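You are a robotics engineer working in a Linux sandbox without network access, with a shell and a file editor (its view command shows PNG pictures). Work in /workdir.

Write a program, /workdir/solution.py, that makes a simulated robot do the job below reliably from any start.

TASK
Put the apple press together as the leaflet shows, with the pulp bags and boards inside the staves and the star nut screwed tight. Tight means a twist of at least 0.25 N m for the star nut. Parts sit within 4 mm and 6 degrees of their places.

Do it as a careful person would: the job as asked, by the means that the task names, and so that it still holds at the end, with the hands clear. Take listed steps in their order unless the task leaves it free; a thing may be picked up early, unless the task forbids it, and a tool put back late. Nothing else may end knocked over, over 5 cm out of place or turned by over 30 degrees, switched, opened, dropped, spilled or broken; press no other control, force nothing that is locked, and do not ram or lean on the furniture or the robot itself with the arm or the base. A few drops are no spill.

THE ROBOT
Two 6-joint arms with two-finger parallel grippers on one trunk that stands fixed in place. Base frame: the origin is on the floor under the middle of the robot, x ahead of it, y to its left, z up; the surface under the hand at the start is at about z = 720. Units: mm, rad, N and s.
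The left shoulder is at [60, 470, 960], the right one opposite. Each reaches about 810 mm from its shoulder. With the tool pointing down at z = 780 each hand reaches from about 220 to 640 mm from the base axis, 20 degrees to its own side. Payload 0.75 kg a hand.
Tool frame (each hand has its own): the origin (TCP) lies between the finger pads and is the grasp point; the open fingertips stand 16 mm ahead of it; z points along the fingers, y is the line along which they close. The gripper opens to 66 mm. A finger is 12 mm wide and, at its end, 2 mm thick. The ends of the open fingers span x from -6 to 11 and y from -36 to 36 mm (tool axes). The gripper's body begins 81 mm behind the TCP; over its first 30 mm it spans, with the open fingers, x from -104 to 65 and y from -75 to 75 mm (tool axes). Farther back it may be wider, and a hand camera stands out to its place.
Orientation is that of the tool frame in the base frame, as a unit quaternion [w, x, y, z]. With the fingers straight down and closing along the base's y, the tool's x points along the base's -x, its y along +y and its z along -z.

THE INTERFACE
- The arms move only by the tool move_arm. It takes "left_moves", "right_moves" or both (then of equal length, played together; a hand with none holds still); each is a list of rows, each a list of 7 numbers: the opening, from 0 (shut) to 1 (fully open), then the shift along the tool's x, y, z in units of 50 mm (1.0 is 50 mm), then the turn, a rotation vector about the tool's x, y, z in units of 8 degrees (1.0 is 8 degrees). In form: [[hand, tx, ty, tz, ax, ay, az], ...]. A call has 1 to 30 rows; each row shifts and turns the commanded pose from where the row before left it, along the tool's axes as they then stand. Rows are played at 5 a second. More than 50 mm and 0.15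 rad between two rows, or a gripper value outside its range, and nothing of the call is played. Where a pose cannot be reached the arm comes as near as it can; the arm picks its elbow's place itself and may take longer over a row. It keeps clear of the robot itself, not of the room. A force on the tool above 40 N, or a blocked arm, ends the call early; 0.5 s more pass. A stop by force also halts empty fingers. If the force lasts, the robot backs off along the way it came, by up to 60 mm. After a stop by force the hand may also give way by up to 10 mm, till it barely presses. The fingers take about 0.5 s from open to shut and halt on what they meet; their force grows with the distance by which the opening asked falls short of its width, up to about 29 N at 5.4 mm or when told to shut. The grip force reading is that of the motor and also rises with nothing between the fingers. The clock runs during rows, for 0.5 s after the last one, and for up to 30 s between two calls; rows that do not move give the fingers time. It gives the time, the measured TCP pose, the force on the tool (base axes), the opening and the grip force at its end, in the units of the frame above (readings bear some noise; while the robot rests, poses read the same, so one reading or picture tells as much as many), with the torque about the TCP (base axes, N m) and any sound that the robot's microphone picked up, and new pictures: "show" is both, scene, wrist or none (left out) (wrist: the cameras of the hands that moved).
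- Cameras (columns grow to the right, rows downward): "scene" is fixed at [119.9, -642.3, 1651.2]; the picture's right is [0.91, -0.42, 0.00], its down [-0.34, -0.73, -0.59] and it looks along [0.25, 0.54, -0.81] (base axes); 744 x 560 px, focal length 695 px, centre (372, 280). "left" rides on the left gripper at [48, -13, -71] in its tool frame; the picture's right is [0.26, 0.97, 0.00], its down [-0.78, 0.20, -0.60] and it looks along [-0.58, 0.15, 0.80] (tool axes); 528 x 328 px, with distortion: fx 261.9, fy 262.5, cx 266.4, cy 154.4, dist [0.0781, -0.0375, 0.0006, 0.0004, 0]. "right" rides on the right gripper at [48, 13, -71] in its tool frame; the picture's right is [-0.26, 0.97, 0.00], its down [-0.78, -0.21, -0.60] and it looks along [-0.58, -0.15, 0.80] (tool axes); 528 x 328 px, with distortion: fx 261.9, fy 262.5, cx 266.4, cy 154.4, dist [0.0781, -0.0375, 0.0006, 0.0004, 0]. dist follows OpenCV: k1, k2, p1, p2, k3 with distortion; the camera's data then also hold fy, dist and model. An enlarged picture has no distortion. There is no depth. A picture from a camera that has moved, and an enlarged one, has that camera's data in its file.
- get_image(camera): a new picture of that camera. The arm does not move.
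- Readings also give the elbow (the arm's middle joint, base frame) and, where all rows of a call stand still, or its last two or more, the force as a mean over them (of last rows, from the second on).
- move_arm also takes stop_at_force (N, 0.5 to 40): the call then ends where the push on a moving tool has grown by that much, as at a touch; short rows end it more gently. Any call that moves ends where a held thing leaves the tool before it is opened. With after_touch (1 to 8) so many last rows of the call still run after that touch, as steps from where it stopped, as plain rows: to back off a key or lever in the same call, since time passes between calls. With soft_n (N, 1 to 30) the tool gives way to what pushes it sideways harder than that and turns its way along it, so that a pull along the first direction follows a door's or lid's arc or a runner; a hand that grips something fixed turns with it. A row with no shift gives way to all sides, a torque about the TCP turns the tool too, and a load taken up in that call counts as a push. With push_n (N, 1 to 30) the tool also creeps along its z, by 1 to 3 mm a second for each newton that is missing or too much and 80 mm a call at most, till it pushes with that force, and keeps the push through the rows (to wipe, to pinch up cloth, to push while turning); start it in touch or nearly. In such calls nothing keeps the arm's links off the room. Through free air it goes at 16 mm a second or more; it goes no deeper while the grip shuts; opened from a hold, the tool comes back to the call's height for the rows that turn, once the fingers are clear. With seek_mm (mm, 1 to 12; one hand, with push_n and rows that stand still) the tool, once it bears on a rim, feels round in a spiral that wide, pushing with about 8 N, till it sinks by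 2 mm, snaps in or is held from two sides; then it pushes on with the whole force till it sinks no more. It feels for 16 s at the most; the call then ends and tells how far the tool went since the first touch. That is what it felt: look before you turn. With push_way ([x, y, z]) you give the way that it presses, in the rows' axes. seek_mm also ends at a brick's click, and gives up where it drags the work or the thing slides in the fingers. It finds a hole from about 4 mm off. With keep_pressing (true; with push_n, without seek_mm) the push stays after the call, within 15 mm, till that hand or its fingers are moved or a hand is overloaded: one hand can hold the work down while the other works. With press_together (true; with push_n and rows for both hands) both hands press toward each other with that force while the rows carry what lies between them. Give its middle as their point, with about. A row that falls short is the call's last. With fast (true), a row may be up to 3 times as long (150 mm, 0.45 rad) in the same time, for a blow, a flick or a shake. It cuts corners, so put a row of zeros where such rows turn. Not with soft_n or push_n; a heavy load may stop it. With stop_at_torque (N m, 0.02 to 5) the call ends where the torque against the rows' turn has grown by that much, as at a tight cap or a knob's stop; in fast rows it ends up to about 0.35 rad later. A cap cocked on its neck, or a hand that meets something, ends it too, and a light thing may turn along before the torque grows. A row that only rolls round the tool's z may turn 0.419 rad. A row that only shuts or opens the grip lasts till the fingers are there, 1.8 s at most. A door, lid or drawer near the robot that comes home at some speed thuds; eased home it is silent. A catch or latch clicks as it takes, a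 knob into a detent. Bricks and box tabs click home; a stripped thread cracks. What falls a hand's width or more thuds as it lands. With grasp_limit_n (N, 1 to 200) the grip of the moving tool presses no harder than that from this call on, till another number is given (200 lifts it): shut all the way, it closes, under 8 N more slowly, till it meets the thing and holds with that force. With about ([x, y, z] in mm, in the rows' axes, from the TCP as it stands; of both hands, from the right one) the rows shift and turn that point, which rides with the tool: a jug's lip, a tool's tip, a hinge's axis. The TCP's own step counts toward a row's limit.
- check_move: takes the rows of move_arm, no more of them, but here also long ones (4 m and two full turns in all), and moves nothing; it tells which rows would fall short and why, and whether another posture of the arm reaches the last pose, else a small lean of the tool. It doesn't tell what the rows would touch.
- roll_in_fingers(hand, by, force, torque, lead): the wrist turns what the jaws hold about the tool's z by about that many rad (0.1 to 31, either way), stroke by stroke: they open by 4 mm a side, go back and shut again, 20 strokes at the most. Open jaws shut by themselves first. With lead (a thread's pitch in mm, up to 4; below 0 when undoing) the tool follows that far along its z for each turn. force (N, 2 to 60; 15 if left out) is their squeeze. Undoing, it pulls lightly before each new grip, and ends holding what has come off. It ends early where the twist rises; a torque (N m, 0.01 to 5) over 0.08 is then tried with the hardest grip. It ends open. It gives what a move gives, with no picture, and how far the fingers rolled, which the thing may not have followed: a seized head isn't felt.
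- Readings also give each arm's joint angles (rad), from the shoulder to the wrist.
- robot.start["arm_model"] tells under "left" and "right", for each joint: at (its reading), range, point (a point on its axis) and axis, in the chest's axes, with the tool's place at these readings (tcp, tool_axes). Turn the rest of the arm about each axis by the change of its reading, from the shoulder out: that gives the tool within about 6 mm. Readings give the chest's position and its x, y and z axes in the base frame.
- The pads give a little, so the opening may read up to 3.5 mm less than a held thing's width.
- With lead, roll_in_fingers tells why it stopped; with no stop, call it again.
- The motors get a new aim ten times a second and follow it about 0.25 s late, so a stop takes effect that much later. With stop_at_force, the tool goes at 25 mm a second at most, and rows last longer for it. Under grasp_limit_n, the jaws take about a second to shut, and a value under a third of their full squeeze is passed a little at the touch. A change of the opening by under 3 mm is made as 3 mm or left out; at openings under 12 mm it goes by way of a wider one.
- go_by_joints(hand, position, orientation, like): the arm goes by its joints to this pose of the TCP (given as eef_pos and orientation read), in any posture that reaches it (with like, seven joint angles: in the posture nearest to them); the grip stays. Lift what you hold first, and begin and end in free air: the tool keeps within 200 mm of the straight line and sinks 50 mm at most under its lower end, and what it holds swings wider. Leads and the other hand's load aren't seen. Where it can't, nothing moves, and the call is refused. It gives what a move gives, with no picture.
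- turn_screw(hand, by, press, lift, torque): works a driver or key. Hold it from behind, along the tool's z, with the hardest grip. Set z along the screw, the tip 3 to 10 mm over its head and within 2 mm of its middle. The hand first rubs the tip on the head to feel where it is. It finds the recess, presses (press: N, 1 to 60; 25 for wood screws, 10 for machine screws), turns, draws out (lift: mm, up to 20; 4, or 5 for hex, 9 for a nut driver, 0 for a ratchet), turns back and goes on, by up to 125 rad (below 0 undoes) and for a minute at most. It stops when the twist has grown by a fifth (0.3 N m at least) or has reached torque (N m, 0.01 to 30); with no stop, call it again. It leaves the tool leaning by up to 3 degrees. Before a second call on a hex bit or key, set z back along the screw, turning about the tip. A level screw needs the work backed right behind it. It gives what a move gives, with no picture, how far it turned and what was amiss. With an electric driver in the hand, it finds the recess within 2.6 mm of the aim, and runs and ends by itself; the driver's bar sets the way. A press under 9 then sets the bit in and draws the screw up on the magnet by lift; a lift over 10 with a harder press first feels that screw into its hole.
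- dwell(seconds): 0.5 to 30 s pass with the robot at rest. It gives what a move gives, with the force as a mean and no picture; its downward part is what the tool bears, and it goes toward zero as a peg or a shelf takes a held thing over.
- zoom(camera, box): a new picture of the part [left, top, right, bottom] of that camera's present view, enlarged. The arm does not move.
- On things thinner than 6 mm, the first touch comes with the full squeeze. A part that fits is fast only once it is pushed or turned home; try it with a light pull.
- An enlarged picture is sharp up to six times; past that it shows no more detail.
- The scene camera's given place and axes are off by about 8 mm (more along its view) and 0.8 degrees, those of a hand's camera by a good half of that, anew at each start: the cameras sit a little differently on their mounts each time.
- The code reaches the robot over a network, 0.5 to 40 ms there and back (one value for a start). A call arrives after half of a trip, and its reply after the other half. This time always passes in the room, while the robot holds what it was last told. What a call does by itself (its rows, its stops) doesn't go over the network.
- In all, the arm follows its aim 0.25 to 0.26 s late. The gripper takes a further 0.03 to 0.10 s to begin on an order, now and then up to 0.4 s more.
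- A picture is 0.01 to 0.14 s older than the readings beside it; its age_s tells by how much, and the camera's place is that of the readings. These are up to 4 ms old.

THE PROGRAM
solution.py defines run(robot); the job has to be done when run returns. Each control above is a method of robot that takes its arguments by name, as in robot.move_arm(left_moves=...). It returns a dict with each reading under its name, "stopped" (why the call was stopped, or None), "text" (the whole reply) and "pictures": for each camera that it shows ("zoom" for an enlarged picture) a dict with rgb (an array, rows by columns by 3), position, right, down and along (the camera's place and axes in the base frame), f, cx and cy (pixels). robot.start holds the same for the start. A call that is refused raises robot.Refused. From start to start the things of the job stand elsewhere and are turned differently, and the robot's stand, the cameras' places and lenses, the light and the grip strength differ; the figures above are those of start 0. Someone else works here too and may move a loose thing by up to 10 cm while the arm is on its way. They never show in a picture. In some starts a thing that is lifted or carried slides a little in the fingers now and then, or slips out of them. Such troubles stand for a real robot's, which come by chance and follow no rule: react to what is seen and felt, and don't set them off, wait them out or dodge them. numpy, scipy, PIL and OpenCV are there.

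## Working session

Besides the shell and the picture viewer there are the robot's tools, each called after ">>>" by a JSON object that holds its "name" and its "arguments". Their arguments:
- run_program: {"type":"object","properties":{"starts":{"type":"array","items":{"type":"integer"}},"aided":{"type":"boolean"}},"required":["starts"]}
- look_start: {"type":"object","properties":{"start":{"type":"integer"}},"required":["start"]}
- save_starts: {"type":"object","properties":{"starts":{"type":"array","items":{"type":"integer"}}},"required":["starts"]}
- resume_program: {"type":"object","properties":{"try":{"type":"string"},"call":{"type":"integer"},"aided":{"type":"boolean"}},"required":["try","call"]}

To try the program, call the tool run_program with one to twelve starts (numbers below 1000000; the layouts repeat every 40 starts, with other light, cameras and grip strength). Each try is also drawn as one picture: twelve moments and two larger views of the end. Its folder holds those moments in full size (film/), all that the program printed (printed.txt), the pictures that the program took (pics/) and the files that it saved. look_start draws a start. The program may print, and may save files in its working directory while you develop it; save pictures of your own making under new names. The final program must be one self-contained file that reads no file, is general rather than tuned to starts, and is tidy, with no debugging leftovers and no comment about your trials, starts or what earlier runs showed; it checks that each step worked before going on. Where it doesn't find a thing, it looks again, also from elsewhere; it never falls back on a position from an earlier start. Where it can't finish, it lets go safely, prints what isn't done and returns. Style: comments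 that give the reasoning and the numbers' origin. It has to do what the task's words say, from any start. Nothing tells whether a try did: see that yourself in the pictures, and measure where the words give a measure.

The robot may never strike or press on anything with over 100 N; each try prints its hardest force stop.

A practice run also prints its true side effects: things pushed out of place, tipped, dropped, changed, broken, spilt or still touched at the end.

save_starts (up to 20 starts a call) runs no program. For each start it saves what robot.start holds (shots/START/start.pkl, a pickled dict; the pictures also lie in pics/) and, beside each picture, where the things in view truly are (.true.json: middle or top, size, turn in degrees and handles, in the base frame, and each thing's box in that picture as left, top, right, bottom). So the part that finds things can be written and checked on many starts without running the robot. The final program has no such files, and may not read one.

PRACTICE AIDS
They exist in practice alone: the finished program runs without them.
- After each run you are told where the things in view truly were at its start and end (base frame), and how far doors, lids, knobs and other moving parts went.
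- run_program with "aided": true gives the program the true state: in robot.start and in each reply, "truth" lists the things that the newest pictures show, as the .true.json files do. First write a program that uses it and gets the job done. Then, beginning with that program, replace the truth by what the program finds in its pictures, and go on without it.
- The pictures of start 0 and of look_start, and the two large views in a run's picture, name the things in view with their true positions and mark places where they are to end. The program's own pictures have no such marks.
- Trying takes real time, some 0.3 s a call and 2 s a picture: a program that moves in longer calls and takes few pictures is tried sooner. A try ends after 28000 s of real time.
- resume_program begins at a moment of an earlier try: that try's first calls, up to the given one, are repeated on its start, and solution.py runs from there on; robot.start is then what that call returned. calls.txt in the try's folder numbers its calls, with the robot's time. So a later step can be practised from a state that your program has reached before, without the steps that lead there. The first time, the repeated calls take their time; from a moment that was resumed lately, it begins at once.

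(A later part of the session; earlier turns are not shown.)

```bash
cd /workdir; cat src/p90_job.py
```

```text
# --------------------------------------------------------------------- job

NUT_DOWN = 171.5        # the washer's top, over the table
TWIST = 0.45            # N m beyond the joints' friction.  The task asks 0.25; at about 1.1 the whole press turns.
FREE_RUN = rad(1200)    # the nut has 4 1/4 turns to go, so after its first stroke it surely runs free this far
CREEP = rad(4)          # a tight nut's twist grows by 0.1 N m a degree, so such a step cannot turn the press


class Job(Shoves):
    """The leaflet's steps, each part checked in its place before the next."""

    def __init__(self, robot):
        super().__init__(robot)
        self.tight, self.turned = False, 0.0
        self.friction = [0.15]      # the torques read on the nut while it ran free

    def held(self):
        return [arm.load for arm in self.arms if arm.load]

    def haunts(self, thing):
        """The hollows under a thing into which it may have dropped: its seats, and the sockets of the staves."""
        seats = [seat for step in STEPS for seat in self.open_seats(step) if seat.kind is thing.kind]
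        places = [self.pan.T @ seat.local for seat in seats]
        if thing.kind is STAVE:
            places += [T for T in self.all_of(TRAY)[0].T @ SOCKETS if self.vacant(STAVE, T)]
        aside = [np.linalg.norm((apply(T, thing.kind.mesh.middle) - thing.middle)[:2]) for T in places]
        return [places[k] for k in np.argsort(aside)[:2] if aside[k] < 25]

    def find_in_hand(self, thing):
        """Look for a held thing that may have swung far round between the pads.  Returns whether it was seen."""
        arm, before = thing.holder, thing.local
        for degrees in (25, -25, 50, -50, 0):
            thing.put(arm.tool @ shift(*PAD) @ turn(Y, rad(degrees)) @ shift(*-PAD) @ before, spread(1, 1), arm)
            if self.look(thing, [spread((5, 1, 5), (2, 9, 2))], arm.tool @ shift(*PAD), least=0.4):
                return True
        return False

    def set_down(self, thing):
        """Put a held thing on the table by feel: standing or lying if it can be, or else just as it is held."""
        arm, rests = thing.holder, [rest for rest, _ in thing.kind.rests] + [thing.kind.resting(thing.T)]
        transfer = self.park(self.source(thing), rests)
        self.approach(arm, transfer.target.way[-1] @ transfer.goal @ transfer.grasp)
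        self.sink(arm, transfer.goal, -2.0)
        self.let_go(arm, arm.gripped + 12)

    def find_pan_again(self):
        """Look for it with a free hand's camera.  It still stands flat, with all that is in it."""
        before, arm = self.pan.T, self.nearest_arm(self.pan.middle)
        arm = self.other(arm) if arm.load else arm

        def likeness(T):
            # It looks the same every 30 degrees, and is taken to have turned by the least of these.
            self.pan.put(shift(*(T - before)[:2, 3]) @ before @ turn(Z, wrap(heading(inv(before) @ T), rad(30))),
                         spread((5, 5, 0.1), (0.03, 0.03, 4)))
            return self.fit(self.pan, [picture]).likeness

        for _ in range(3):
            q = self.viewpoint(arm, samples(self.pan), (300, 450), (40, 85), lambda _, q: -2 * effort(arm.q, q), 0.7)
            if q is not None:
                self.go(arm, q)
                picture = self.picture(arm.camera, samples(self.pan), 110)
                near = around(before[:3, 3], 130)
                best = max([before] + search_level(PAN, [picture], near, TABLE, 4), key=likeness)
                if likeness(best) > LIKE_ENOUGH and self.sight_pan(picture):
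                    if apart(self.pan.T, before)[0] < 4:        # then it was the scene camera that was off
                        self.belief.restart(self.scene.block, np.diag(self.scene.doubt ** 2))
                        self.sighted.pop(self.scene, None)
                    return
                likeness(before)
        raise Stuck("the pan was lost")

    def find_again(self, thing):
        """Look for a thing that was moved or has fallen: where it was, then near there, then all over the table."""
        if thing is self.pan:
            return self.find_pan_again()
        if thing.holder and not thing.holder.dropped:
            if self.find_in_hand(thing):
                return
            self.set_down(thing)
        near, arm, thing.seat = around(thing.middle, 140), thing.holder, None
        places = [thing.T] if thing in self.things and not arm else []
        self.things = [t for t in self.things if t is not thing]
        if arm:
            print(f"A {thing.kind.name} has slipped out of the fingers.")
            thing.put(thing.T, spread(4, 4))
            arm.load = None
            self.let_go(arm, arm.gripped + 8)
        if any(self.examine(thing, T) for T in places or self.haunts(thing)):
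            return
        for region, least in ((near, SURE), (WORK_AREA, SURE), (near, UNSURE)):
            if self.track_down(thing, self.cover(region, 3), region, least):
                return
        raise Stuck(f"a {thing.kind.name} was lost")

    def draw_off(self, arm):
        """Get an arm that was stopped off whatever it has met."""
        if arm.dropped:
            raise Lost(arm.load)
        if arm.load:
            arm.glide(shift(z=25) @ arm.tool, gain=0)
        else:
            self.let_go(arm, arm.width + 8)

    def attempt(self, step, *arguments):
        """Try a step.  If it is cut short, make sure again of where things are and return None."""
        try:
            return step(*arguments)
        except Stuck as trouble:
            print("Trying another way:", trouble)
            return None
        except (Interrupted, Lost) as trouble:
            print("Making sure again:", trouble)
            troubles = [trouble]
        for _ in range(6):
            try:
                if isinstance(troubles[-1], Lost):
                    self.find_again(troubles[-1].thing)
                else:
                    self.draw_off(troubles[-1].arm)
                troubles.pop()
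            except (Interrupted, Lost) as trouble:
                troubles = [t for t in troubles if isinstance(t, Lost)] + [trouble]
            if not troubles:
                return None
        raise Stuck("one mishap led to another")

    def coax(self, things):
        """Do something about one of these things, none of which is handy.  Returns False if nothing can be done."""
        for remedy, thing in product((self.coaxing, self.hindrance, self.poking), things):
            found = remedy(thing)
            if isinstance(found, Thing):
                if self.take(self.park(self.source(found), [found.kind.rests[0][0]])):
                    self.set_down(found)
            elif found and self.make(found):
                self.find_again(thing)
            if found:
                return True
        return False

    def move_once(self, seat, things, detour, whim, leeway):
        """One transfer towards a seat.  Returns the thing if it was put down or is held out, else None."""
        if any(thing.kind is not seat.kind for thing in self.held()):
            return self.set_down(*self.held())
        if not (self.held() or any(map(self.handy, things))) and self.coax(things):
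            return None
        transfer = self.plan(seat, self.held() or things, detour, whim)
        thing = transfer.source.thing
        if not (thing.holder is transfer.arm or self.take(transfer)):
            return None
        if not transfer.target.way:
            self.approach(transfer.arm, transfer.goal @ inv(thing.local))
            return thing
        if not self.deliver(transfer, leeway if transfer.target.seat else (10, 2.5)):
            return None
        if not self.look(thing, [spread(0.5, 0.5), spread((4, 4, 1), (2, 2, 5)), spread((8, 8, 2), 10)]):
            raise Lost(thing)
        if not transfer.target.seat and max(apart(levelled(thing, transfer.goal), thing.T)) < 5:
            thing.put(levelled(thing, transfer.goal), spread((0.8, 0.8, 0.3), (0.3, 0.3, 0.8)))
        return thing

    def fill(self, seat):
        things, stops, failures = self.loose(seat.kind), 0, 0
        for attempt in range(25):
            # The task allows 4 mm and 6 degrees.  Some of that is kept for what the cameras may miss, and a
            # board has to leave room for the staves as well.
            leeway = np.minimum(np.array((2.0, 3.2) if seat.kind is BOARD else (2.8, 4.0)) + attempt / 12, (3.2, 4.8))
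            # Each stop makes another less welcome, lest a part be passed to and fro.  A failing hold is given up.
            detour = -DETOUR if self.held() and failures % 6 == 5 else DETOUR * 3 ** min(stops, 3)
            moved = self.attempt(self.move_once, seat, things, detour, min(0.4 * failures, 1.5), leeway)
            for thing in self.loose(seat.kind):
                if not thing.holder and (misfit(thing, self.pan.T @ seat.local) < leeway + 0.5).all():
                    thing.put(levelled(thing, self.pan.T @ seat.local), spread(0.8, 0.8), self.pan)
                    thing.seat = seat
                    return
            stops, failures = (stops + 1, 0) if moved else (stops, failures + 1)
            things = [moved] if moved else things if failures < 3 else self.loose(seat.kind)
        raise Stuck(f"a {seat.kind.name} would not go into its place")

    # The nut.

    def follow_nut(self, nut):
        """See how far round and down the nut is.  Returns its height over the washer."""
        if not self.look(nut, [spread((0.5, 0.5, 1), (0.3, 0.3, 4)), spread(3, (2, 2, 15))]):
            raise Lost(nut)
        return nut.T[2, 3] - TABLE - NUT_DOWN

    def spin(self, arm, nut, tool, stroke):
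        """A quick stroke on a nut that should run free.  If it does not, all further strokes are slow."""
        try:
            self.wind(arm, tool, nut.T, stroke, gain=0, stop_at_torque=TWIST)
            free = arm.torque < TWIST
        except Interrupted:
            free = False
        self.turned += stroke if free else FREE_RUN

    def creep(self, arm, nut, tool, stroke):
        """A stroke of small steps.  The nut is tight where the twist has grown and the hand is held back."""
        for step in range(round(stroke / CREEP)):
            start = wound(tool, nut.T, step * CREEP)
            self.wind(arm, start, nut.T, CREEP, gain=0)
            twist, behind = arm.torque - max(np.median(self.friction), 0.15), heading(arm.tool @ inv(start)) + CREEP
            if twist > TWIST and (behind > rad(1.5) or twist > 1.8 * TWIST):
                self.tight = True
                return
            self.friction.append(arm.torque)

    def screw(self, nut):
        """Stroke by stroke, with the hand leaning as far as its reach demands."""
        berths = [Berth(self, nut, nut.T, [], 8.5, toll, stroke=stroke) for toll, stroke in STROKES]
        grip = Transfer(self.arms, [(berth, Held(nut, berth.grasps)) for berth in berths])
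        if not grip:
            raise Stuck("no hand can turn the nut")
        arm, stroke = grip.chosen().arm, grip.source.stroke
        self.watch(arm, samples(nut), self.sweep(arm, nut.T @ grip.grasp, nut.T, stroke), nut)
        if not self.reach(grip):
            return
        start = nut.T
        for _ in range(round(3 * 2 * math.pi / stroke)):
            height, tool = self.follow_nut(nut), nut.T @ grip.grasp
            # A nut that has slipped round is taken anew.
            if apart(arm.tool, tool)[1] > 8 or apart(nut.T, start)[1] > 15 or not arm.pinch(grip.width):
                break
            quick = self.turned + stroke <= FREE_RUN and height > 1.5
            (self.spin if quick else self.creep)(arm, nut, shift(z=-1) @ tool, stroke)
            turned = wrap(heading(tool @ inv(arm.tool)) - stroke / 2) + stroke / 2
            nut.put(wound(nut.T, nut.T, turned) @ turn(Z, stroke), spread((0.5, 0.5, 1), (0.5, 0.5, 2)), self.pan)
            arm.set_opening(FULL_OPENING)
            if turned < stroke - rad(6) or self.tight:
                break
            end = shift(z=-PITCH * stroke / (2 * math.pi)) @ wound(tool, nut.T, stroke)
            self.wind(arm, end, nut.T, -stroke, gain=0.3)
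        self.let_go(arm, FULL_OPENING)

    def tighten(self):
        nut, = self.all_of(NUT)
        for _ in range(10):
            if np.linalg.norm((nut.T - self.pan.T)[:2, 3]) > 8:
                nut.seat, self.turned = None, 0.0
                self.fill(NUT_SEAT)
            nut.seat = NUT_SEAT
            self.attempt(self.screw, nut)
            if self.tight:
                return
        raise Stuck("the nut would not come tight")

    # The whole job.

    def put_in(self, kind):
        self.later = self.order(kind)
        for seat in list(self.later):
            del self.later[seat]
            self.fill(seat)
        print(f"Step done: {kind.name}")

    def work(self):
        for arm in self.arms:
            arm.anchor()
        self.survey()
        for kind in dict.fromkeys(step[0].kind for step in STEPS):
            self.put_in(kind)
        self.tighten()

    def undone(self):
        names = [seat.kind.name for step in STEPS for seat in self.open_seats(step)]
        parts = [f"put in {names.count(name)} x {name}" for name in dict.fromkeys(names)]
        return ", ".join(parts + ["screw the nut tight"] * (not self.tight))

    def withdraw(self):
        """Leave with empty hands, clear of the work."""
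        for _ in range(4):
            for thing in self.held():
                self.attempt(self.set_down, thing)
        for arm in sorted(self.arms, key=lambda a: np.linalg.norm(a.tool[:3, 3] - shoulder(a.sign))):
            self.go(arm, HOME)


def run(robot):
    job = Job(robot)
    for step in (job.work, job.withdraw):
        try:
            step()
        except (Stuck, Lost, Interrupted, robot.Refused) as trouble:
            print("Stopped:", trouble)
    print("Not done: " + job.undone() if job.undone() else "The press is put together and its nut is tight.")
```

```bash
cd /workdir; cat src/p75_hands.py
```

```text
# ---------------------------------------------------------------- handling

PRESS = 16.0        # mm by which a command may lead a thing that is held up; the soft arm then presses with 10 to 20 N


class Lost(Exception):
    """A thing is not where it was thought to be, on the table or in the hand."""

    def __init__(self, thing):
        super().__init__(f"a {thing.kind.name} is not where it was")
        self.thing = thing


def misfit(thing, T):
    """How far (mm, degrees) a thing is from a pose, or from the nearest that its symmetry makes the same."""
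    D = inv(T) @ thing.T
    period = GRASPS[thing.kind].period
    twist = 0 if thing.kind in (BLOCK, WASHER, NUT) else math.degrees(wrap(heading(D), period))
    off = thing.middle - apply(T, thing.kind.mesh.middle)
    off[2] = max(abs(off[2]) - 2.5, 0)      # what it rests on sets its height, which pictures tell to 2.5 mm
    return np.array([np.linalg.norm(off), math.hypot(lean(D), twist)])


def levelled(thing, T):
    """A thing's own place and heading at the height and level of the pose T, which pictures tell less well."""
    middle = thing.kind.mesh.middle
    R = rot(Z * heading(thing.T @ inv(T))) @ T[:3, :3]
    return pose((*thing.middle[:2], apply(T, middle)[2]), R) @ shift(*-middle)


def wound(T, nut, angle):
    """The pose T as it is carried along when a nut at the pose `nut` is turned clockwise down its thread."""
    x, y = nut[:2, 3]
    return shift(x, y, -PITCH * angle / (2 * math.pi)) @ turn(Z, -angle) @ shift(-x, -y) @ T


class Hands(Planner):
    """Taking things up and putting them down, under the eyes of all three cameras."""

    # Looking.

    def sees(self, camera, thing):
        return self.in_sight(camera.T, camera, samples(thing), self.bodies(but=[thing]) + self.robot_solids())

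    def pictures_of(self, thing):
        """New pictures from those cameras that have a thing in sight, each first corrected by the pan if it can be.

        One that has never been is left out: it may be so far off that it takes one thing's edges for another's.
        """
        pictures = []
        for camera in self.cameras:
            if self.sees(camera, thing) > 0.2:
                due = camera not in self.sighted or (thing is not self.pan
                                                     and apart(camera.T, self.sighted[camera])[0] > 10)
                if due and self.sees(camera, self.pan) > 0.2:
                    self.sight_pan(self.picture(camera, samples(self.pan)))
                if camera in self.sighted:
                    pictures.append(self.picture(camera, samples(thing), 14))
        return pictures

    def look(self, thing, doubts, about=None, least=LIKE_ENOUGH - 0.05):
        """Fit a thing anew, allowing that it has moved by each of `doubts` in turn.  Returns whether it was seen.

        A wider doubt wins only by a clearly better fit, as it gives more room to a false one.
        """
        pictures = self.pictures_of(thing)
        if not pictures:
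            return False
        before, best = self.belief.P.copy(), (least - 0.05, None, None)
        for doubt in doubts:
            thing.loosen(doubt, about)
            fit = self.fit(thing, pictures)
            if fit.likeness > best[0] + 0.05:
                best = fit.likeness, fit, self.belief.P
            self.belief.P = before.copy()
            if fit.likeness > 0.5 and fit.surprise < 4.5:
                break
        if best[1]:
            self.belief.P = best[2]
            best[1].accept()
        return bool(best[1])

    def look_in_hand(self, arm):
        """See how a thing sits in the fingers now: it can slide along the pads and turn between them."""
        thing = arm.load
        doubts = [spread((1, 0.2, 1), (0.3, 1.5, 0.3)), spread((4, 0.5, 4), (1.5, 6, 1.5)),
                  spread((8, 1, 8), (4, 18, 4))]
        if arm.dropped:
            raise Lost(thing)
        return self.look(thing, doubts, arm.tool @ shift(*PAD))

    def check_pan(self):
        """The pan stands free, so it may have been shifted with all that is in it."""
        shares = {camera: self.sees(camera, self.pan) for camera in self.sighted}
        if self.look(self.pan, [spread((mm, mm, 0), (0, 0, mm / 2)) for mm in (0.15, 3)]):
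            self.sighted.update({camera: camera.T for camera in shares if shares[camera] > 0.2})
        elif max(shares.values()) > 0.5:
            raise Lost(self.pan)

    def watch(self, arm, points, postures, thing, anew=False):
        """Have the other hand's camera on these points of a thing, well clear of these postures of this arm.

        A held thing turns most easily about the line along which the fingers close, which shows best along that line.
        """
        other, closing = self.other(arm), arm.tool_at(postures[0])[:3, 1]
        avoid = Placed([s for q in postures for s in arm.with_load(q)])
        screens = arm.solids(postures[0])
        eye = other.camera.T
        if (not anew and np.linalg.norm(eye[:3, 3] - points.mean(0)) < 400 and abs(eye[:3, 2] @ closing) > 0.4
                and Placed(other.solids()).gap(avoid, 40) >= 40
                and self.in_sight(eye, other.camera, points, self.bodies([thing]) + screens + other.solids()) > 0.7):
            return

        def cost(T, _):
            sameness = np.maximum(0, 1 - np.linalg.norm(T[:, :3, 3] - eye[:3, 3], axis=1) / 150)
            return -2.5 * np.abs(T[:, :3, 2] @ closing) + 5 * anew * sameness

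        for share, far in ((0.85, 340), (0.6, 430), (0.35, 600)):
            q = self.viewpoint(other, points, (210, far), (10, 60), cost, share, [thing], avoid, screens)
            way = q is not None and self.route(other, other.q, q)
            if way:
                return other.follow(other.through(way))
        self.go(other, HOME)

    # Taking.

    def approach(self, arm, T):
        """Go to a tool pose, the other arm drawing back if it stands too near."""
        q, other = arm.joints_for(T), self.other(arm)
        if Placed(arm.with_load(q)).gap(Placed(other.solids()), 35) < 35:
            self.go(other, HOME)
        self.go(arm, q)

    def bring(self, arm, T, onward, point, within, tries):
        """Home in on the tool pose T till a point (tool axes) is so near its line towards the pose `onward`.

        Returns how near it came.
        """
        way = unit(onward[:3, 3] - T[:3, 3])
        for k in range(tries + 1):
            miss = apply(arm.tool, point) - apply(T, point)
            aside = np.linalg.norm(np.cross(miss, way))
            if (aside < within * (1 + 0.25 * max(k - 3, 0)) and abs(miss @ way) < 2.5) or k == tries:
                return aside
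            arm.home_in(T, onward)

    def hover(self, arm, T, opening, thing, leeway):
        """Go to a tool pose near a thing.  Returns whether that is still within `leeway` (mm, degrees) of its place."""
        if abs(arm.opening - opening) > 3:
            arm.set_opening(opening)
        arm.anchor()
        self.approach(arm, T)
        planned = thing.T
        if not (self.look_in_hand(thing.holder) if thing.holder else
                self.look(thing, [spread((1, 1, 0.3), (0.3, 0.3, 1)), spread((6, 6, 1), (1, 1, 8))])):
            raise Lost(thing)
        return (np.array(apart(thing.T, planned)) < leeway).all()

    def reach(self, transfer):
        """Bring the open fingers round a thing.  Returns False if it is no longer where the plan took it to be."""
        arm, thing = transfer.arm, transfer.source.thing
        opening = min(transfer.width + 2 * transfer.source.room, FULL_OPENING)
        if not self.hover(arm, thing.T @ transfer.grasp @ shift(z=-BACK), opening, thing, (6, 8)):
            return False
        # The hand is put in line while its fingertips are still short of the thing, and once more round it.
        for short, within in ((26, 1.5), (0, 2.0)):
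            tool = thing.T @ transfer.grasp
            arm.glide(tool @ shift(z=-short), speed=0.35)
            self.bring(arm, tool @ shift(z=-short), tool @ shift(z=10), PAD, within, 3)
        return True

    def take(self, transfer):
        arm, berth, thing = transfer.arm, transfer.source, transfer.source.thing
        if not self.reach(transfer):
            return False
        if not arm.pinch(transfer.width):
            self.let_go(arm, transfer.width + 2 * berth.room)
            raise Lost(thing)
        giver = thing.holder
        self.hold(arm, thing)
        if giver:
            giver.load = None
            self.let_go(giver, giver.gripped + 20)
        # Pinched askew, it may or may not turn square to the pads.
        askew = math.degrees(math.acos(np.abs(transfer.grasp[:3, 1]).max()))
        thing.loosen(spread(0, (0, 0, 0.6 * askew)), thing.T @ pose(apply(transfer.grasp, PAD)))
        arm.glide(*[w @ arm.tool for w in berth.way], speed=0.35)
        return True

    def hold(self, arm, thing):
        """The pads centre the thing and turn it square to them; along them it may be anywhere near."""
        arm.load, arm.gripped = thing, arm.width
        thing.put(thing.T, spread(0, 0), arm)
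        thing.loosen(spread((2, 1.2, 2), (1.5, 3, 2)), arm.tool @ shift(*PAD))

    # Putting down.

    def let_go(self, arm, opening):
        if arm.load:
            arm.load.put(arm.load.T, spread(1, 1))
        arm.load = None
        arm.set_opening(opening)
        arm.glide(arm.tool @ shift(z=-BACK), gain=0)

    def arrive(self, transfer):
        """Bring the held thing to just over the mouth of its berth.  Returns False if the plan no longer holds."""
        arm, berth, thing = transfer.arm, transfer.target, transfer.arm.load

        def tool(way):
            return way @ transfer.goal @ inv(thing.local)

        def steady():
            """Whether the thing is seen, and sits in the fingers much as the plan took it to."""
            if not self.look_in_hand(arm):
                self.watch(arm, points, postures, thing, anew=True)
                if not self.look_in_hand(arm):
                    raise Lost(thing)
            return (np.array(apart(inv(thing.local), transfer.grasp)) < (4, 4)).all()

        low, high = berth.way[0], berth.way[-1]
        postures = [arm.joints_for(tool(w)) for w in berth.way + [shift(z=60) @ high]]
        postures += self.sweep(arm, tool(np.eye(4)), transfer.goal, berth.stroke)
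        points = np.r_[samples(thing, low @ transfer.goal), samples(thing, high @ transfer.goal)]
        self.watch(arm, points, postures, thing)
        self.check_pan()
        if (np.array(apart(self.pan.T, berth.landmark)) > (5, 4)).any():
            return False
        if berth.seat:
            transfer.goal = self.pan.T @ inv(berth.landmark) @ transfer.goal
        self.approach(arm, tool(high))
        if not steady():
            return False
        arm.glide(*[tool(w) for w in berth.way[::-1]], speed=0.35, gain=0.4)
        within = berth.seat.within if berth.seat else 3
        if steady() and self.bring(arm, tool(low), tool(np.eye(4)), thing.local[:3, 3], within, 6) < within + 1.2:
            return True
        arm.glide(*[w @ inv(low) @ arm.tool for w in berth.way[1:]], speed=0.35, gain=0)
        return False

    def sink(self, arm, goal, height):
        """Push the held thing down, by its command, till it would be so high over the pose `goal` or is held up."""
        while True:
            left = arm.load.T[2, 3] - goal[2, 3] - height
            step = min(left, PRESS - arm.lead)
            if step > 1:
                arm.nudge(*[-Z * s for s in np.linspace(0, step, math.ceil(step / 3) + 1)[1:]])
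            if step <= 1 or step == left:
                return arm.load.T[2, 3] - goal[2, 3]

    def enter(self, arm, goal, mouth):
        """Get the held thing through the mouth of its seat.  Returns whether it went in.

        Where it catches, the soft arm presses it on the rim with some 7 N while a small circle finds the opening.
        """
        height = self.sink(arm, goal, max(mouth - 11, 0))
        for radius in (2.5, 3.5):
            if height > mouth - 5.5:
                arm.nudge(*[radius * (rot(Z * rad(a)) @ X) for a in range(0, 361, 45)], np.zeros(3))
                height = arm.load.T[2, 3] - goal[2, 3]
        return height <= mouth - 5.5

    def sweep(self, arm, T, nut, angle):
        """Postures all through a stroke from the tool pose T, and drawn back from those."""
        return [arm.joints_for(wound(T, nut, a) @ shift(z=z))
                for a in np.arange(0, angle + 0.01, rad(30)) for z in (0, -BACK)]

    def wind(self, arm, T, nut, angle, pace=7, **options):
        """Take the tool from pose T round a nut at that pose, at so many degrees a row."""
        poses = [wound(T, nut, angle * share) for share in eased(abs(angle) / rad(pace))]
        arm.follow(list(arm.joints_for(np.array(poses))), **options)

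    def deliver(self, transfer, leeway):
        """Put the held thing down within `leeway` (mm, degrees) of its berth.  Returns False if it is still held."""
        if not self.arrive(transfer):
            return False
        arm, berth, thing, goal = transfer.arm, transfer.target, transfer.arm.load, transfer.goal
        mouth = berth.seat.mouth if berth.seat else 0
        if not mouth or self.enter(arm, goal, mouth):
            # Pressed hard, the arm would give way sideways and drag the thing along.
            if self.sink(arm, goal, -1.0) > 2.5 and mouth:
                self.sink(arm, goal, -2.0)
            if berth.stroke:
                self.wind(arm, shift(z=-2) @ goal @ inv(thing.local), goal, berth.stroke, gain=0)
            if self.look_in_hand(arm) and (misfit(thing, goal) < leeway).all():
                self.let_go(arm, arm.gripped + 1 + 2 * berth.room)
                return True
        rise = shift(z=goal[2, 3] - thing.T[2, 3])
        arm.glide(*[w @ rise @ arm.tool for w in berth.way], speed=0.3, gain=0)
        return False
```

```bash
cd /workdir; cat src/p80_shoves.py
```

```text
# ------------------------------------------------------------------ shoves
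# What no pinch can get hold of is first moved with the fingertips.  A toppled bag is wider than the fingers open,
# so it is steered to the work board and tipped up over that board's edge.  A flat thing that lies too far out
# is dragged nearer, and one that has landed on its edge is felled.

TIP = np.array([3.0, 0.0, 16.0])    # midway between the fingers' ends, in the tool's axes
OVERHANG = 0.3                      # the share of a thing's radius that may stick out over the table's edge
PUSHES = list(product((30, 70, 120), (130, -130, 320, -320, 1e5)))      # lengths and radii


def pointing(tilt, roll=0.0):
    """The tool with its fingertips at the origin, leaning from straight down towards x.  Angles in degrees."""
    return turn(Y, rad(180 - tilt)) @ turn(Z, rad(roll)) @ shift(*-TIP)


def bend(length, radius):
    """The pose reached by going so far along x while turning left with this radius."""
    return shift(y=radius) @ turn(Z, length / radius) @ shift(y=-radius)


def footing(thing, axis):
    """A frame on the table under a thing's middle, x along one of the thing's axes, and how it would lie on that."""
    place = shift(*thing.middle[:2], TABLE) @ turn(Z, math.atan2(thing.T[1, axis], thing.T[0, axis]))
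    return place, thing.kind.resting(inv(place) @ thing.T)


class Shove:
    """Tool poses that should leave a thing at `end`: in free air, just short of it, a row apart, and in free air."""

    def __init__(self, cell, thing, tools, opening, end):
        self.thing, self.opening, self.end, self.cost = thing, opening, end, np.inf
        ways = np.array([tools, tools @ shift(*TIP) @ turn(Z, math.pi) @ shift(*-TIP)])     # the hand either way round
        options = [(strain(q, tools).max(), arm, tools, q) for arm in cell.arms
                   for tools, q in zip(ways, arm.joints_for(ways)) if np.abs(np.diff(q, axis=0)).max() < 0.5]
        for cost, arm, tools, q in sorted((o for o in options if o[0] < np.inf), key=lambda o: o[0]):
            obstacles = cell.obstacles(None, but=[thing])
            solids = (arm.solids(posture, opening) for posture in [*q[1:-2:4], *q[[-2, -1, 0]]])
            if all(Placed(s[:2]).gap(obstacles, 2) >= 2 and Placed(s[2:]).gap(obstacles, 8) >= 8 for s in solids):
                self.cost, self.arm, self.tools = cost, arm, tools
                break

    def __bool__(self):
        return bool(self.cost < np.inf)


class Shoves(Hands):
    """Planning and making shoves."""

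    def open_lane(self, thing, poses):
        """Whether a thing can slide on through these poses, off a work board perhaps, but never against one."""
        corners, others = thing.kind.solids[0].corners, self.neighbours(thing)
        was_over, room = self.on_board(apply(poses[0], corners), 4).any(), Placed(thing.solids(poses[0])).gap(others, 6)
        core = corners + OVERHANG * (thing.kind.mesh.middle - corners)
        for T in poses[1:]:
            over = self.on_board(apply(T, corners), -3).any()
            if (over > was_over or not self.uncluttered(apply(T, core)).all()
                    or Placed(thing.solids(T)).gap(others, 6) < room):
                return False
            was_over = over
        return True

    # A toppled bag.  It lies as `rest` on the frame `place`, and is pushed along that frame's x.

    def tipping(self, bag, place, rest, edge):
        """Push the bag's far end till its foot meets an edge, and on in an arc about that edge till it stands."""
        x, y, _ = (inv(edge) @ place)[:3, 3]
        pivot = edge @ shift(0, y, BOARD_TOP - TABLE)
        end = pivot @ turn(Y, math.pi / 2) @ inv(pivot) @ edge @ shift(-42.5, y) @ rest
        if not (-120 < x < -40 and abs(y) < 110 and abs(heading(inv(edge) @ place)) < rad(20)
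                and self.open_lane(bag, [place @ rest, edge @ shift(-47, y) @ rest])
                and Placed(bag.solids(end)).gap(self.neighbours(bag), 20) >= 20):
            return None
        # The tips start 24 mm up its end face, 6 mm short of it.  These radii keep them on it with 5 to 15 N.
        arc = [pivot @ pose(rot(Y * rad(a)) @ X * -np.interp(a, (10, 45, 80), (80, 78, 84)))
               @ pointing(np.interp(a, (14, 60), (30, 20))) for a in np.linspace(10, 97, 13)]
        # Where something is in a finger's way, the tips keep closer together and off the middle, and start steeper.
        for (short, up, tilt), (opening, aside) in product(((53, 24, 30), (51, 28, 16)),
                                                           ((20, 0), (14, 0), (14, 6), (14, -6), (14, 11), (14, -11))):
            start = pose(apply(place, (-short, 0, up)), edge[:3, :3]) @ pointing(tilt)
            shares = np.arange(0, 1, 7 / apart(arc[0], start)[0])
            tools = [start @ shift(z=-55), *(nudged(start, difference(arc[0], start) * s) for s in shares), *arc,
                     shift(z=40) @ arc[-1]]
            shove = Shove(self, bag, pose(aside * edge[:3, 1]) @ tools, opening, end)
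            if shove:
                shove.cost += abs(aside) / 6 + max(abs(y) - 75, 0) / 10     # near a corner it stands less firmly
                return shove
        return None

    def steering(self, bag, place, rest, length, radius):
        """Push the bag with the fingertips well apart, so that it follows them round a bend."""
        places = [place @ bend(s, radius) for s in range(-10, length + 1, 5)]
        level = self.level_under(BAG, places[-1], rest, OVERHANG)
        if not (level and self.open_lane(bag, [p @ rest for p in places[2::4] + places[-1:]])):
            return None
        # Its end is flat and high.  Its side is met low down, or it would roll; there it either slopes or overhangs.
        low = 12 + (BOARD_TOP - TABLE) * self.on_board(place[None, :3, 3])[0]
        stances = ([(47, 25, 30), (47, 28, 14), (48, 30, 4)] if abs(rest[0, 2]) > 0.7 else
                   [(50, low, 15), (50, low, 30)] if rest[2, 1] > 0 else [(36, low, 50)])
        for x, z, tilt in stances:
            tools = np.array(places + [places[-3]]) @ shift(-x, 0, z) @ pointing(tilt)
            tools = np.array([tools[0] @ shift(z=-55), *tools, tools[-1] @ shift(z=-55)])
            shove = Shove(self, bag, tools, 44, shift(z=level - TABLE) @ places[-1] @ rest)
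            if shove:
                return shove
        return None

    def righting(self, bag):
        """The first shove on the best way to stand a bag up: some pushes, as in parking, and then the tip."""
        quarters = [turn(Z, rad(90 * k)) for k in range(4)]
        edges = [footing(*self.all_of(MAT), 0)[0] @ quarter @ shift(-135) for quarter in quarters]

        place, rest = footing(bag, 2)
        goals = [edge @ shift(-75, y) for edge in edges for y in range(-90, 91, 30)
                 if self.tipping(bag, edge @ shift(-75, y), rest, edge)]
        goals = np.reshape(goals, (-1, 4, 4))

        def remoteness(T):
            far = np.linalg.norm(goals[:, :2, 3] - apply(T, BAG.mesh.middle)[:2], axis=1)
            return np.min(np.maximum(far - 25, 0) / 35 + 2.5 * np.abs(goals[:, :3, 1] @ T[:3, 2]), initial=20)

        # The most promising way is followed up first, and a push is worked out only when its turn has come.
        queue, been, best = [(0, 0, place, rest, None, None)], set(), (np.inf, None)
        while queue and queue[0][0] < best[0] and len(been) < 300:
            _, cost, place, rest, push, first = queue.pop(0)
            there = place @ bend(*push) if push else place
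            key = (*np.round(there[:2, 3] / 20), *np.round((there @ rest)[:2, 2] * 4))
            shove = push and key not in been and self.steering(bag, place, rest, *push)
            if push and not shove:
                continue
            been.add(key)
            cost, first = cost + (shove.cost / 2 if push else 0), first or shove
            for place, rest in [(there @ quarter, inv(quarter) @ rest) for quarter in quarters]:
                lengthwise = abs(rest[0, 2]) > 0.7
                for tip in filter(None, (self.tipping(bag, place, rest, edge) for edge in edges if lengthwise)):
                    best = min(best, (cost + tip.cost, first or tip), key=lambda b: b[0])
                for push in PUSHES:
                    further = cost + (1 if lengthwise else 1.4) + push[0] / 200
                    queue.append((further + remoteness(place @ bend(*push) @ rest), further, place, rest, push, first))
            queue.sort(key=lambda entry: entry[0])
        return best[1]

    # A flat thing out of reach.

    def holds_on(self, thing, arm):
        """Tool poses and openings with which one pad's edge bears on a thing's top and the other finger hangs free.

        The fingers are slippery but for their pads, which face each other.  So the hand leans, and is rolled so that
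        one finger is the lower by most of the thing's height.
        """
        points, body = apply(thing.T, thing.kind.mesh.points), Placed(thing.solids())
        rim, drop = points[points[:, 2] > points[:, 2].max() - 2.5], min(np.ptp(points[:, 2]) - 5, 12)
        away = thing.middle - shoulder(arm.sign)
        for point in rim[::len(rim) // 16 + 1]:
            point = point + 9 * unit((thing.middle - point) * [1, 1, 0])
            for tilt, aside, roll in product((28, 36, 44, 52), (0, 20, -20), (90, 65, 115)):
                opening = drop / (math.sin(rad(tilt)) * math.sin(rad(roll)))
                T = (pose(point) @ turn(Z, math.atan2(away[1], away[0]) + rad(aside)) @ pointing(tilt, roll)
                     @ shift(y=-opening / 2))
                if opening > 12 and Placed(hand_solids(T, opening)[1:2]).gap(body, 4) >= 4:
                    yield T, opening

    def dragging(self, thing):
        """The drag that best brings a flat thing towards where it can be taken."""
        arm, (place, rest), drags = self.nearest_arm(thing.middle), footing(thing, 0), []
        home = unit((shoulder(arm.sign) - thing.middle) * [1, 1, 0])
        for degrees, length in product(range(-90, 91, 30), (40, 70, 100)):
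            way = [pose(rot(Z * rad(degrees)) @ home * s) for s in range(0, length + 1, 5)]
            if self.level_under(thing.kind, way[-1] @ place, rest) and self.open_lane(thing, way[::2] @ thing.T):
                taking = self.taking(Berth(self, thing, way[-1] @ thing.T, LIFT, 8.5))
                drags.append((min(taking, 3 * DETOUR) + abs(degrees) / 60 - way[-1][:3, 3] @ home / 100, way))
        holds = list(self.holds_on(thing, arm))
        for _, way in sorted(drags, key=lambda d: d[0])[:4]:
            path = np.array([shift(z=30), shift(z=8), *way, shift(z=40) @ way[-1]])
            best = min((Shove(self, thing, path @ T, opening, way[-1] @ thing.T) for T, opening in holds),
                       key=lambda shove: shove.cost, default=None)
            if best:
                best.tools[2:-1] = shift(z=-8) @ best.tools[2:-1]       # the soft arm then presses with about 6 N
                return best
        return None

    # Anything else.

    def jab(self, thing, place, end):
        """A push along x from a frame within a thing, with the hand leaning that way or else as its reach demands."""
        away, body = thing.middle - shoulder(self.nearest_arm(thing.middle).sign), Placed(thing.solids())
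        for aim, tilt in product((heading(place), math.atan2(away[1], away[0])), (30, 15, 50)):
            line = np.array([pose(apply(place, X * s)) @ turn(Z, aim) @ pointing(tilt) for s in range(-120, 40, 4)])
            k = next((k for k, T in enumerate(line[:-8]) if Placed(hand_solids(T, 14)).gap(body, 1) < 1), 0)
            tools = [line[k - 3] @ shift(z=-55), *line[k - 3:k + 8], line[k + 5], line[k + 5] @ shift(z=-55)]
            shove = k >= 3 and Shove(self, thing, np.array(tools), 14, end)
            if shove:
                return shove
        return None

    def poking(self, thing):
        """The short push that does most good, if any: it fells what stands on edge and shifts what is hemmed in."""
        points, others, pokes = apply(thing.T, thing.kind.mesh.points), self.neighbours(thing), []

        def plight(T):
            taking = self.taking(Berth(self, thing, T, LIFT, 5))
            return min(taking, 4 * DETOUR) - Placed(thing.solids(T)).gap(others, 60) / 20

        foot = shift(z=points[:, 2].min() - TABLE) @ footing(thing, 2 * (45 < lean(thing.T) < 135))[0]
        for place in [foot @ turn(Z, rad(degrees)) for degrees in range(0, 360, 30)]:
            along, aside, up = apply(inv(place), points).T
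            front, top = float(along.max()), float(up.max())
            thin = front < 0.35 * top
            motion = shift(front) @ turn(Y, math.pi / 2) @ shift(-front) if thin else shift(28)
            end = place @ motion @ inv(place) @ thing.T
            # What is to slide is met low down or, if something is in the way there, near its top.
            aims = [(0, np.clip(top / 2, 7, 24))] * (not thin) + [(aside[up > top - 3].mean(), top - 11)] * (top > 30)
            shove = self.open_lane(thing, [thing.T, end]) and next(
                filter(None, (self.jab(thing, place @ shift(0, *aim), end) for aim in aims)), None)
            if shove:
                pokes.append((plight(end) + shove.cost / 2 - 3 * thin, shove))
        cost, shove = min(pokes, key=lambda poke: poke[0], default=(np.inf, None))
        return shove if cost < plight(thing.T) else None

    def handy(self, thing):
        return not toppled(thing) and self.taking(self.source(thing)) < 3 * DETOUR

    def coaxing(self, thing):
        """A shove that leads straight to a thing's being handy, if there is one."""
        if thing.kind in (BOARD, BLOCK, WASHER):
            return self.poking(thing) if 15 < lean(thing.T) < 165 else self.dragging(thing)
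        return toppled(thing) and self.righting(thing)

    def hindrance(self, thing):
        """A loose part that has to be moved aside, with nearer ones perhaps, before a thing can be got at."""
        things = self.things
        parts = [t for t in things if t.kind in (BOARD, BLOCK, WASHER, NUT) and t is not thing and not t.seat
                 and math.dist(t.middle, thing.middle) < 300 and self.handy(t)]
        for part in sorted(parts, key=lambda t: math.dist(t.middle, thing.middle)):
            self.things = [t for t in self.things if t is not part]
            if self.handy(thing) or self.coaxing(thing):
                break
        else:
            part = None
        self.things = things
        return part

    def make(self, shove):
        """Returns False if the thing is no longer where the plan took it to be."""
        arm, tools = shove.arm, shove.tools
        self.go(self.other(arm), HOME)
        if not self.hover(arm, tools[0], shove.opening, shove.thing, (3, 4)):
            return False
        arm.glide(tools[1], speed=0.3)
        self.bring(arm, tools[1], tools[3], TIP, 1.5, 3)
        arm.glide(tools[2], speed=0.15, gain=0)
        arm.follow(list(arm.joints_for(tools[3:-1])), gain=0)
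        arm.glide(tools[-1], speed=0.15, gain=0)
        shove.thing.put(shove.end, spread(4, 4))
        return True
```

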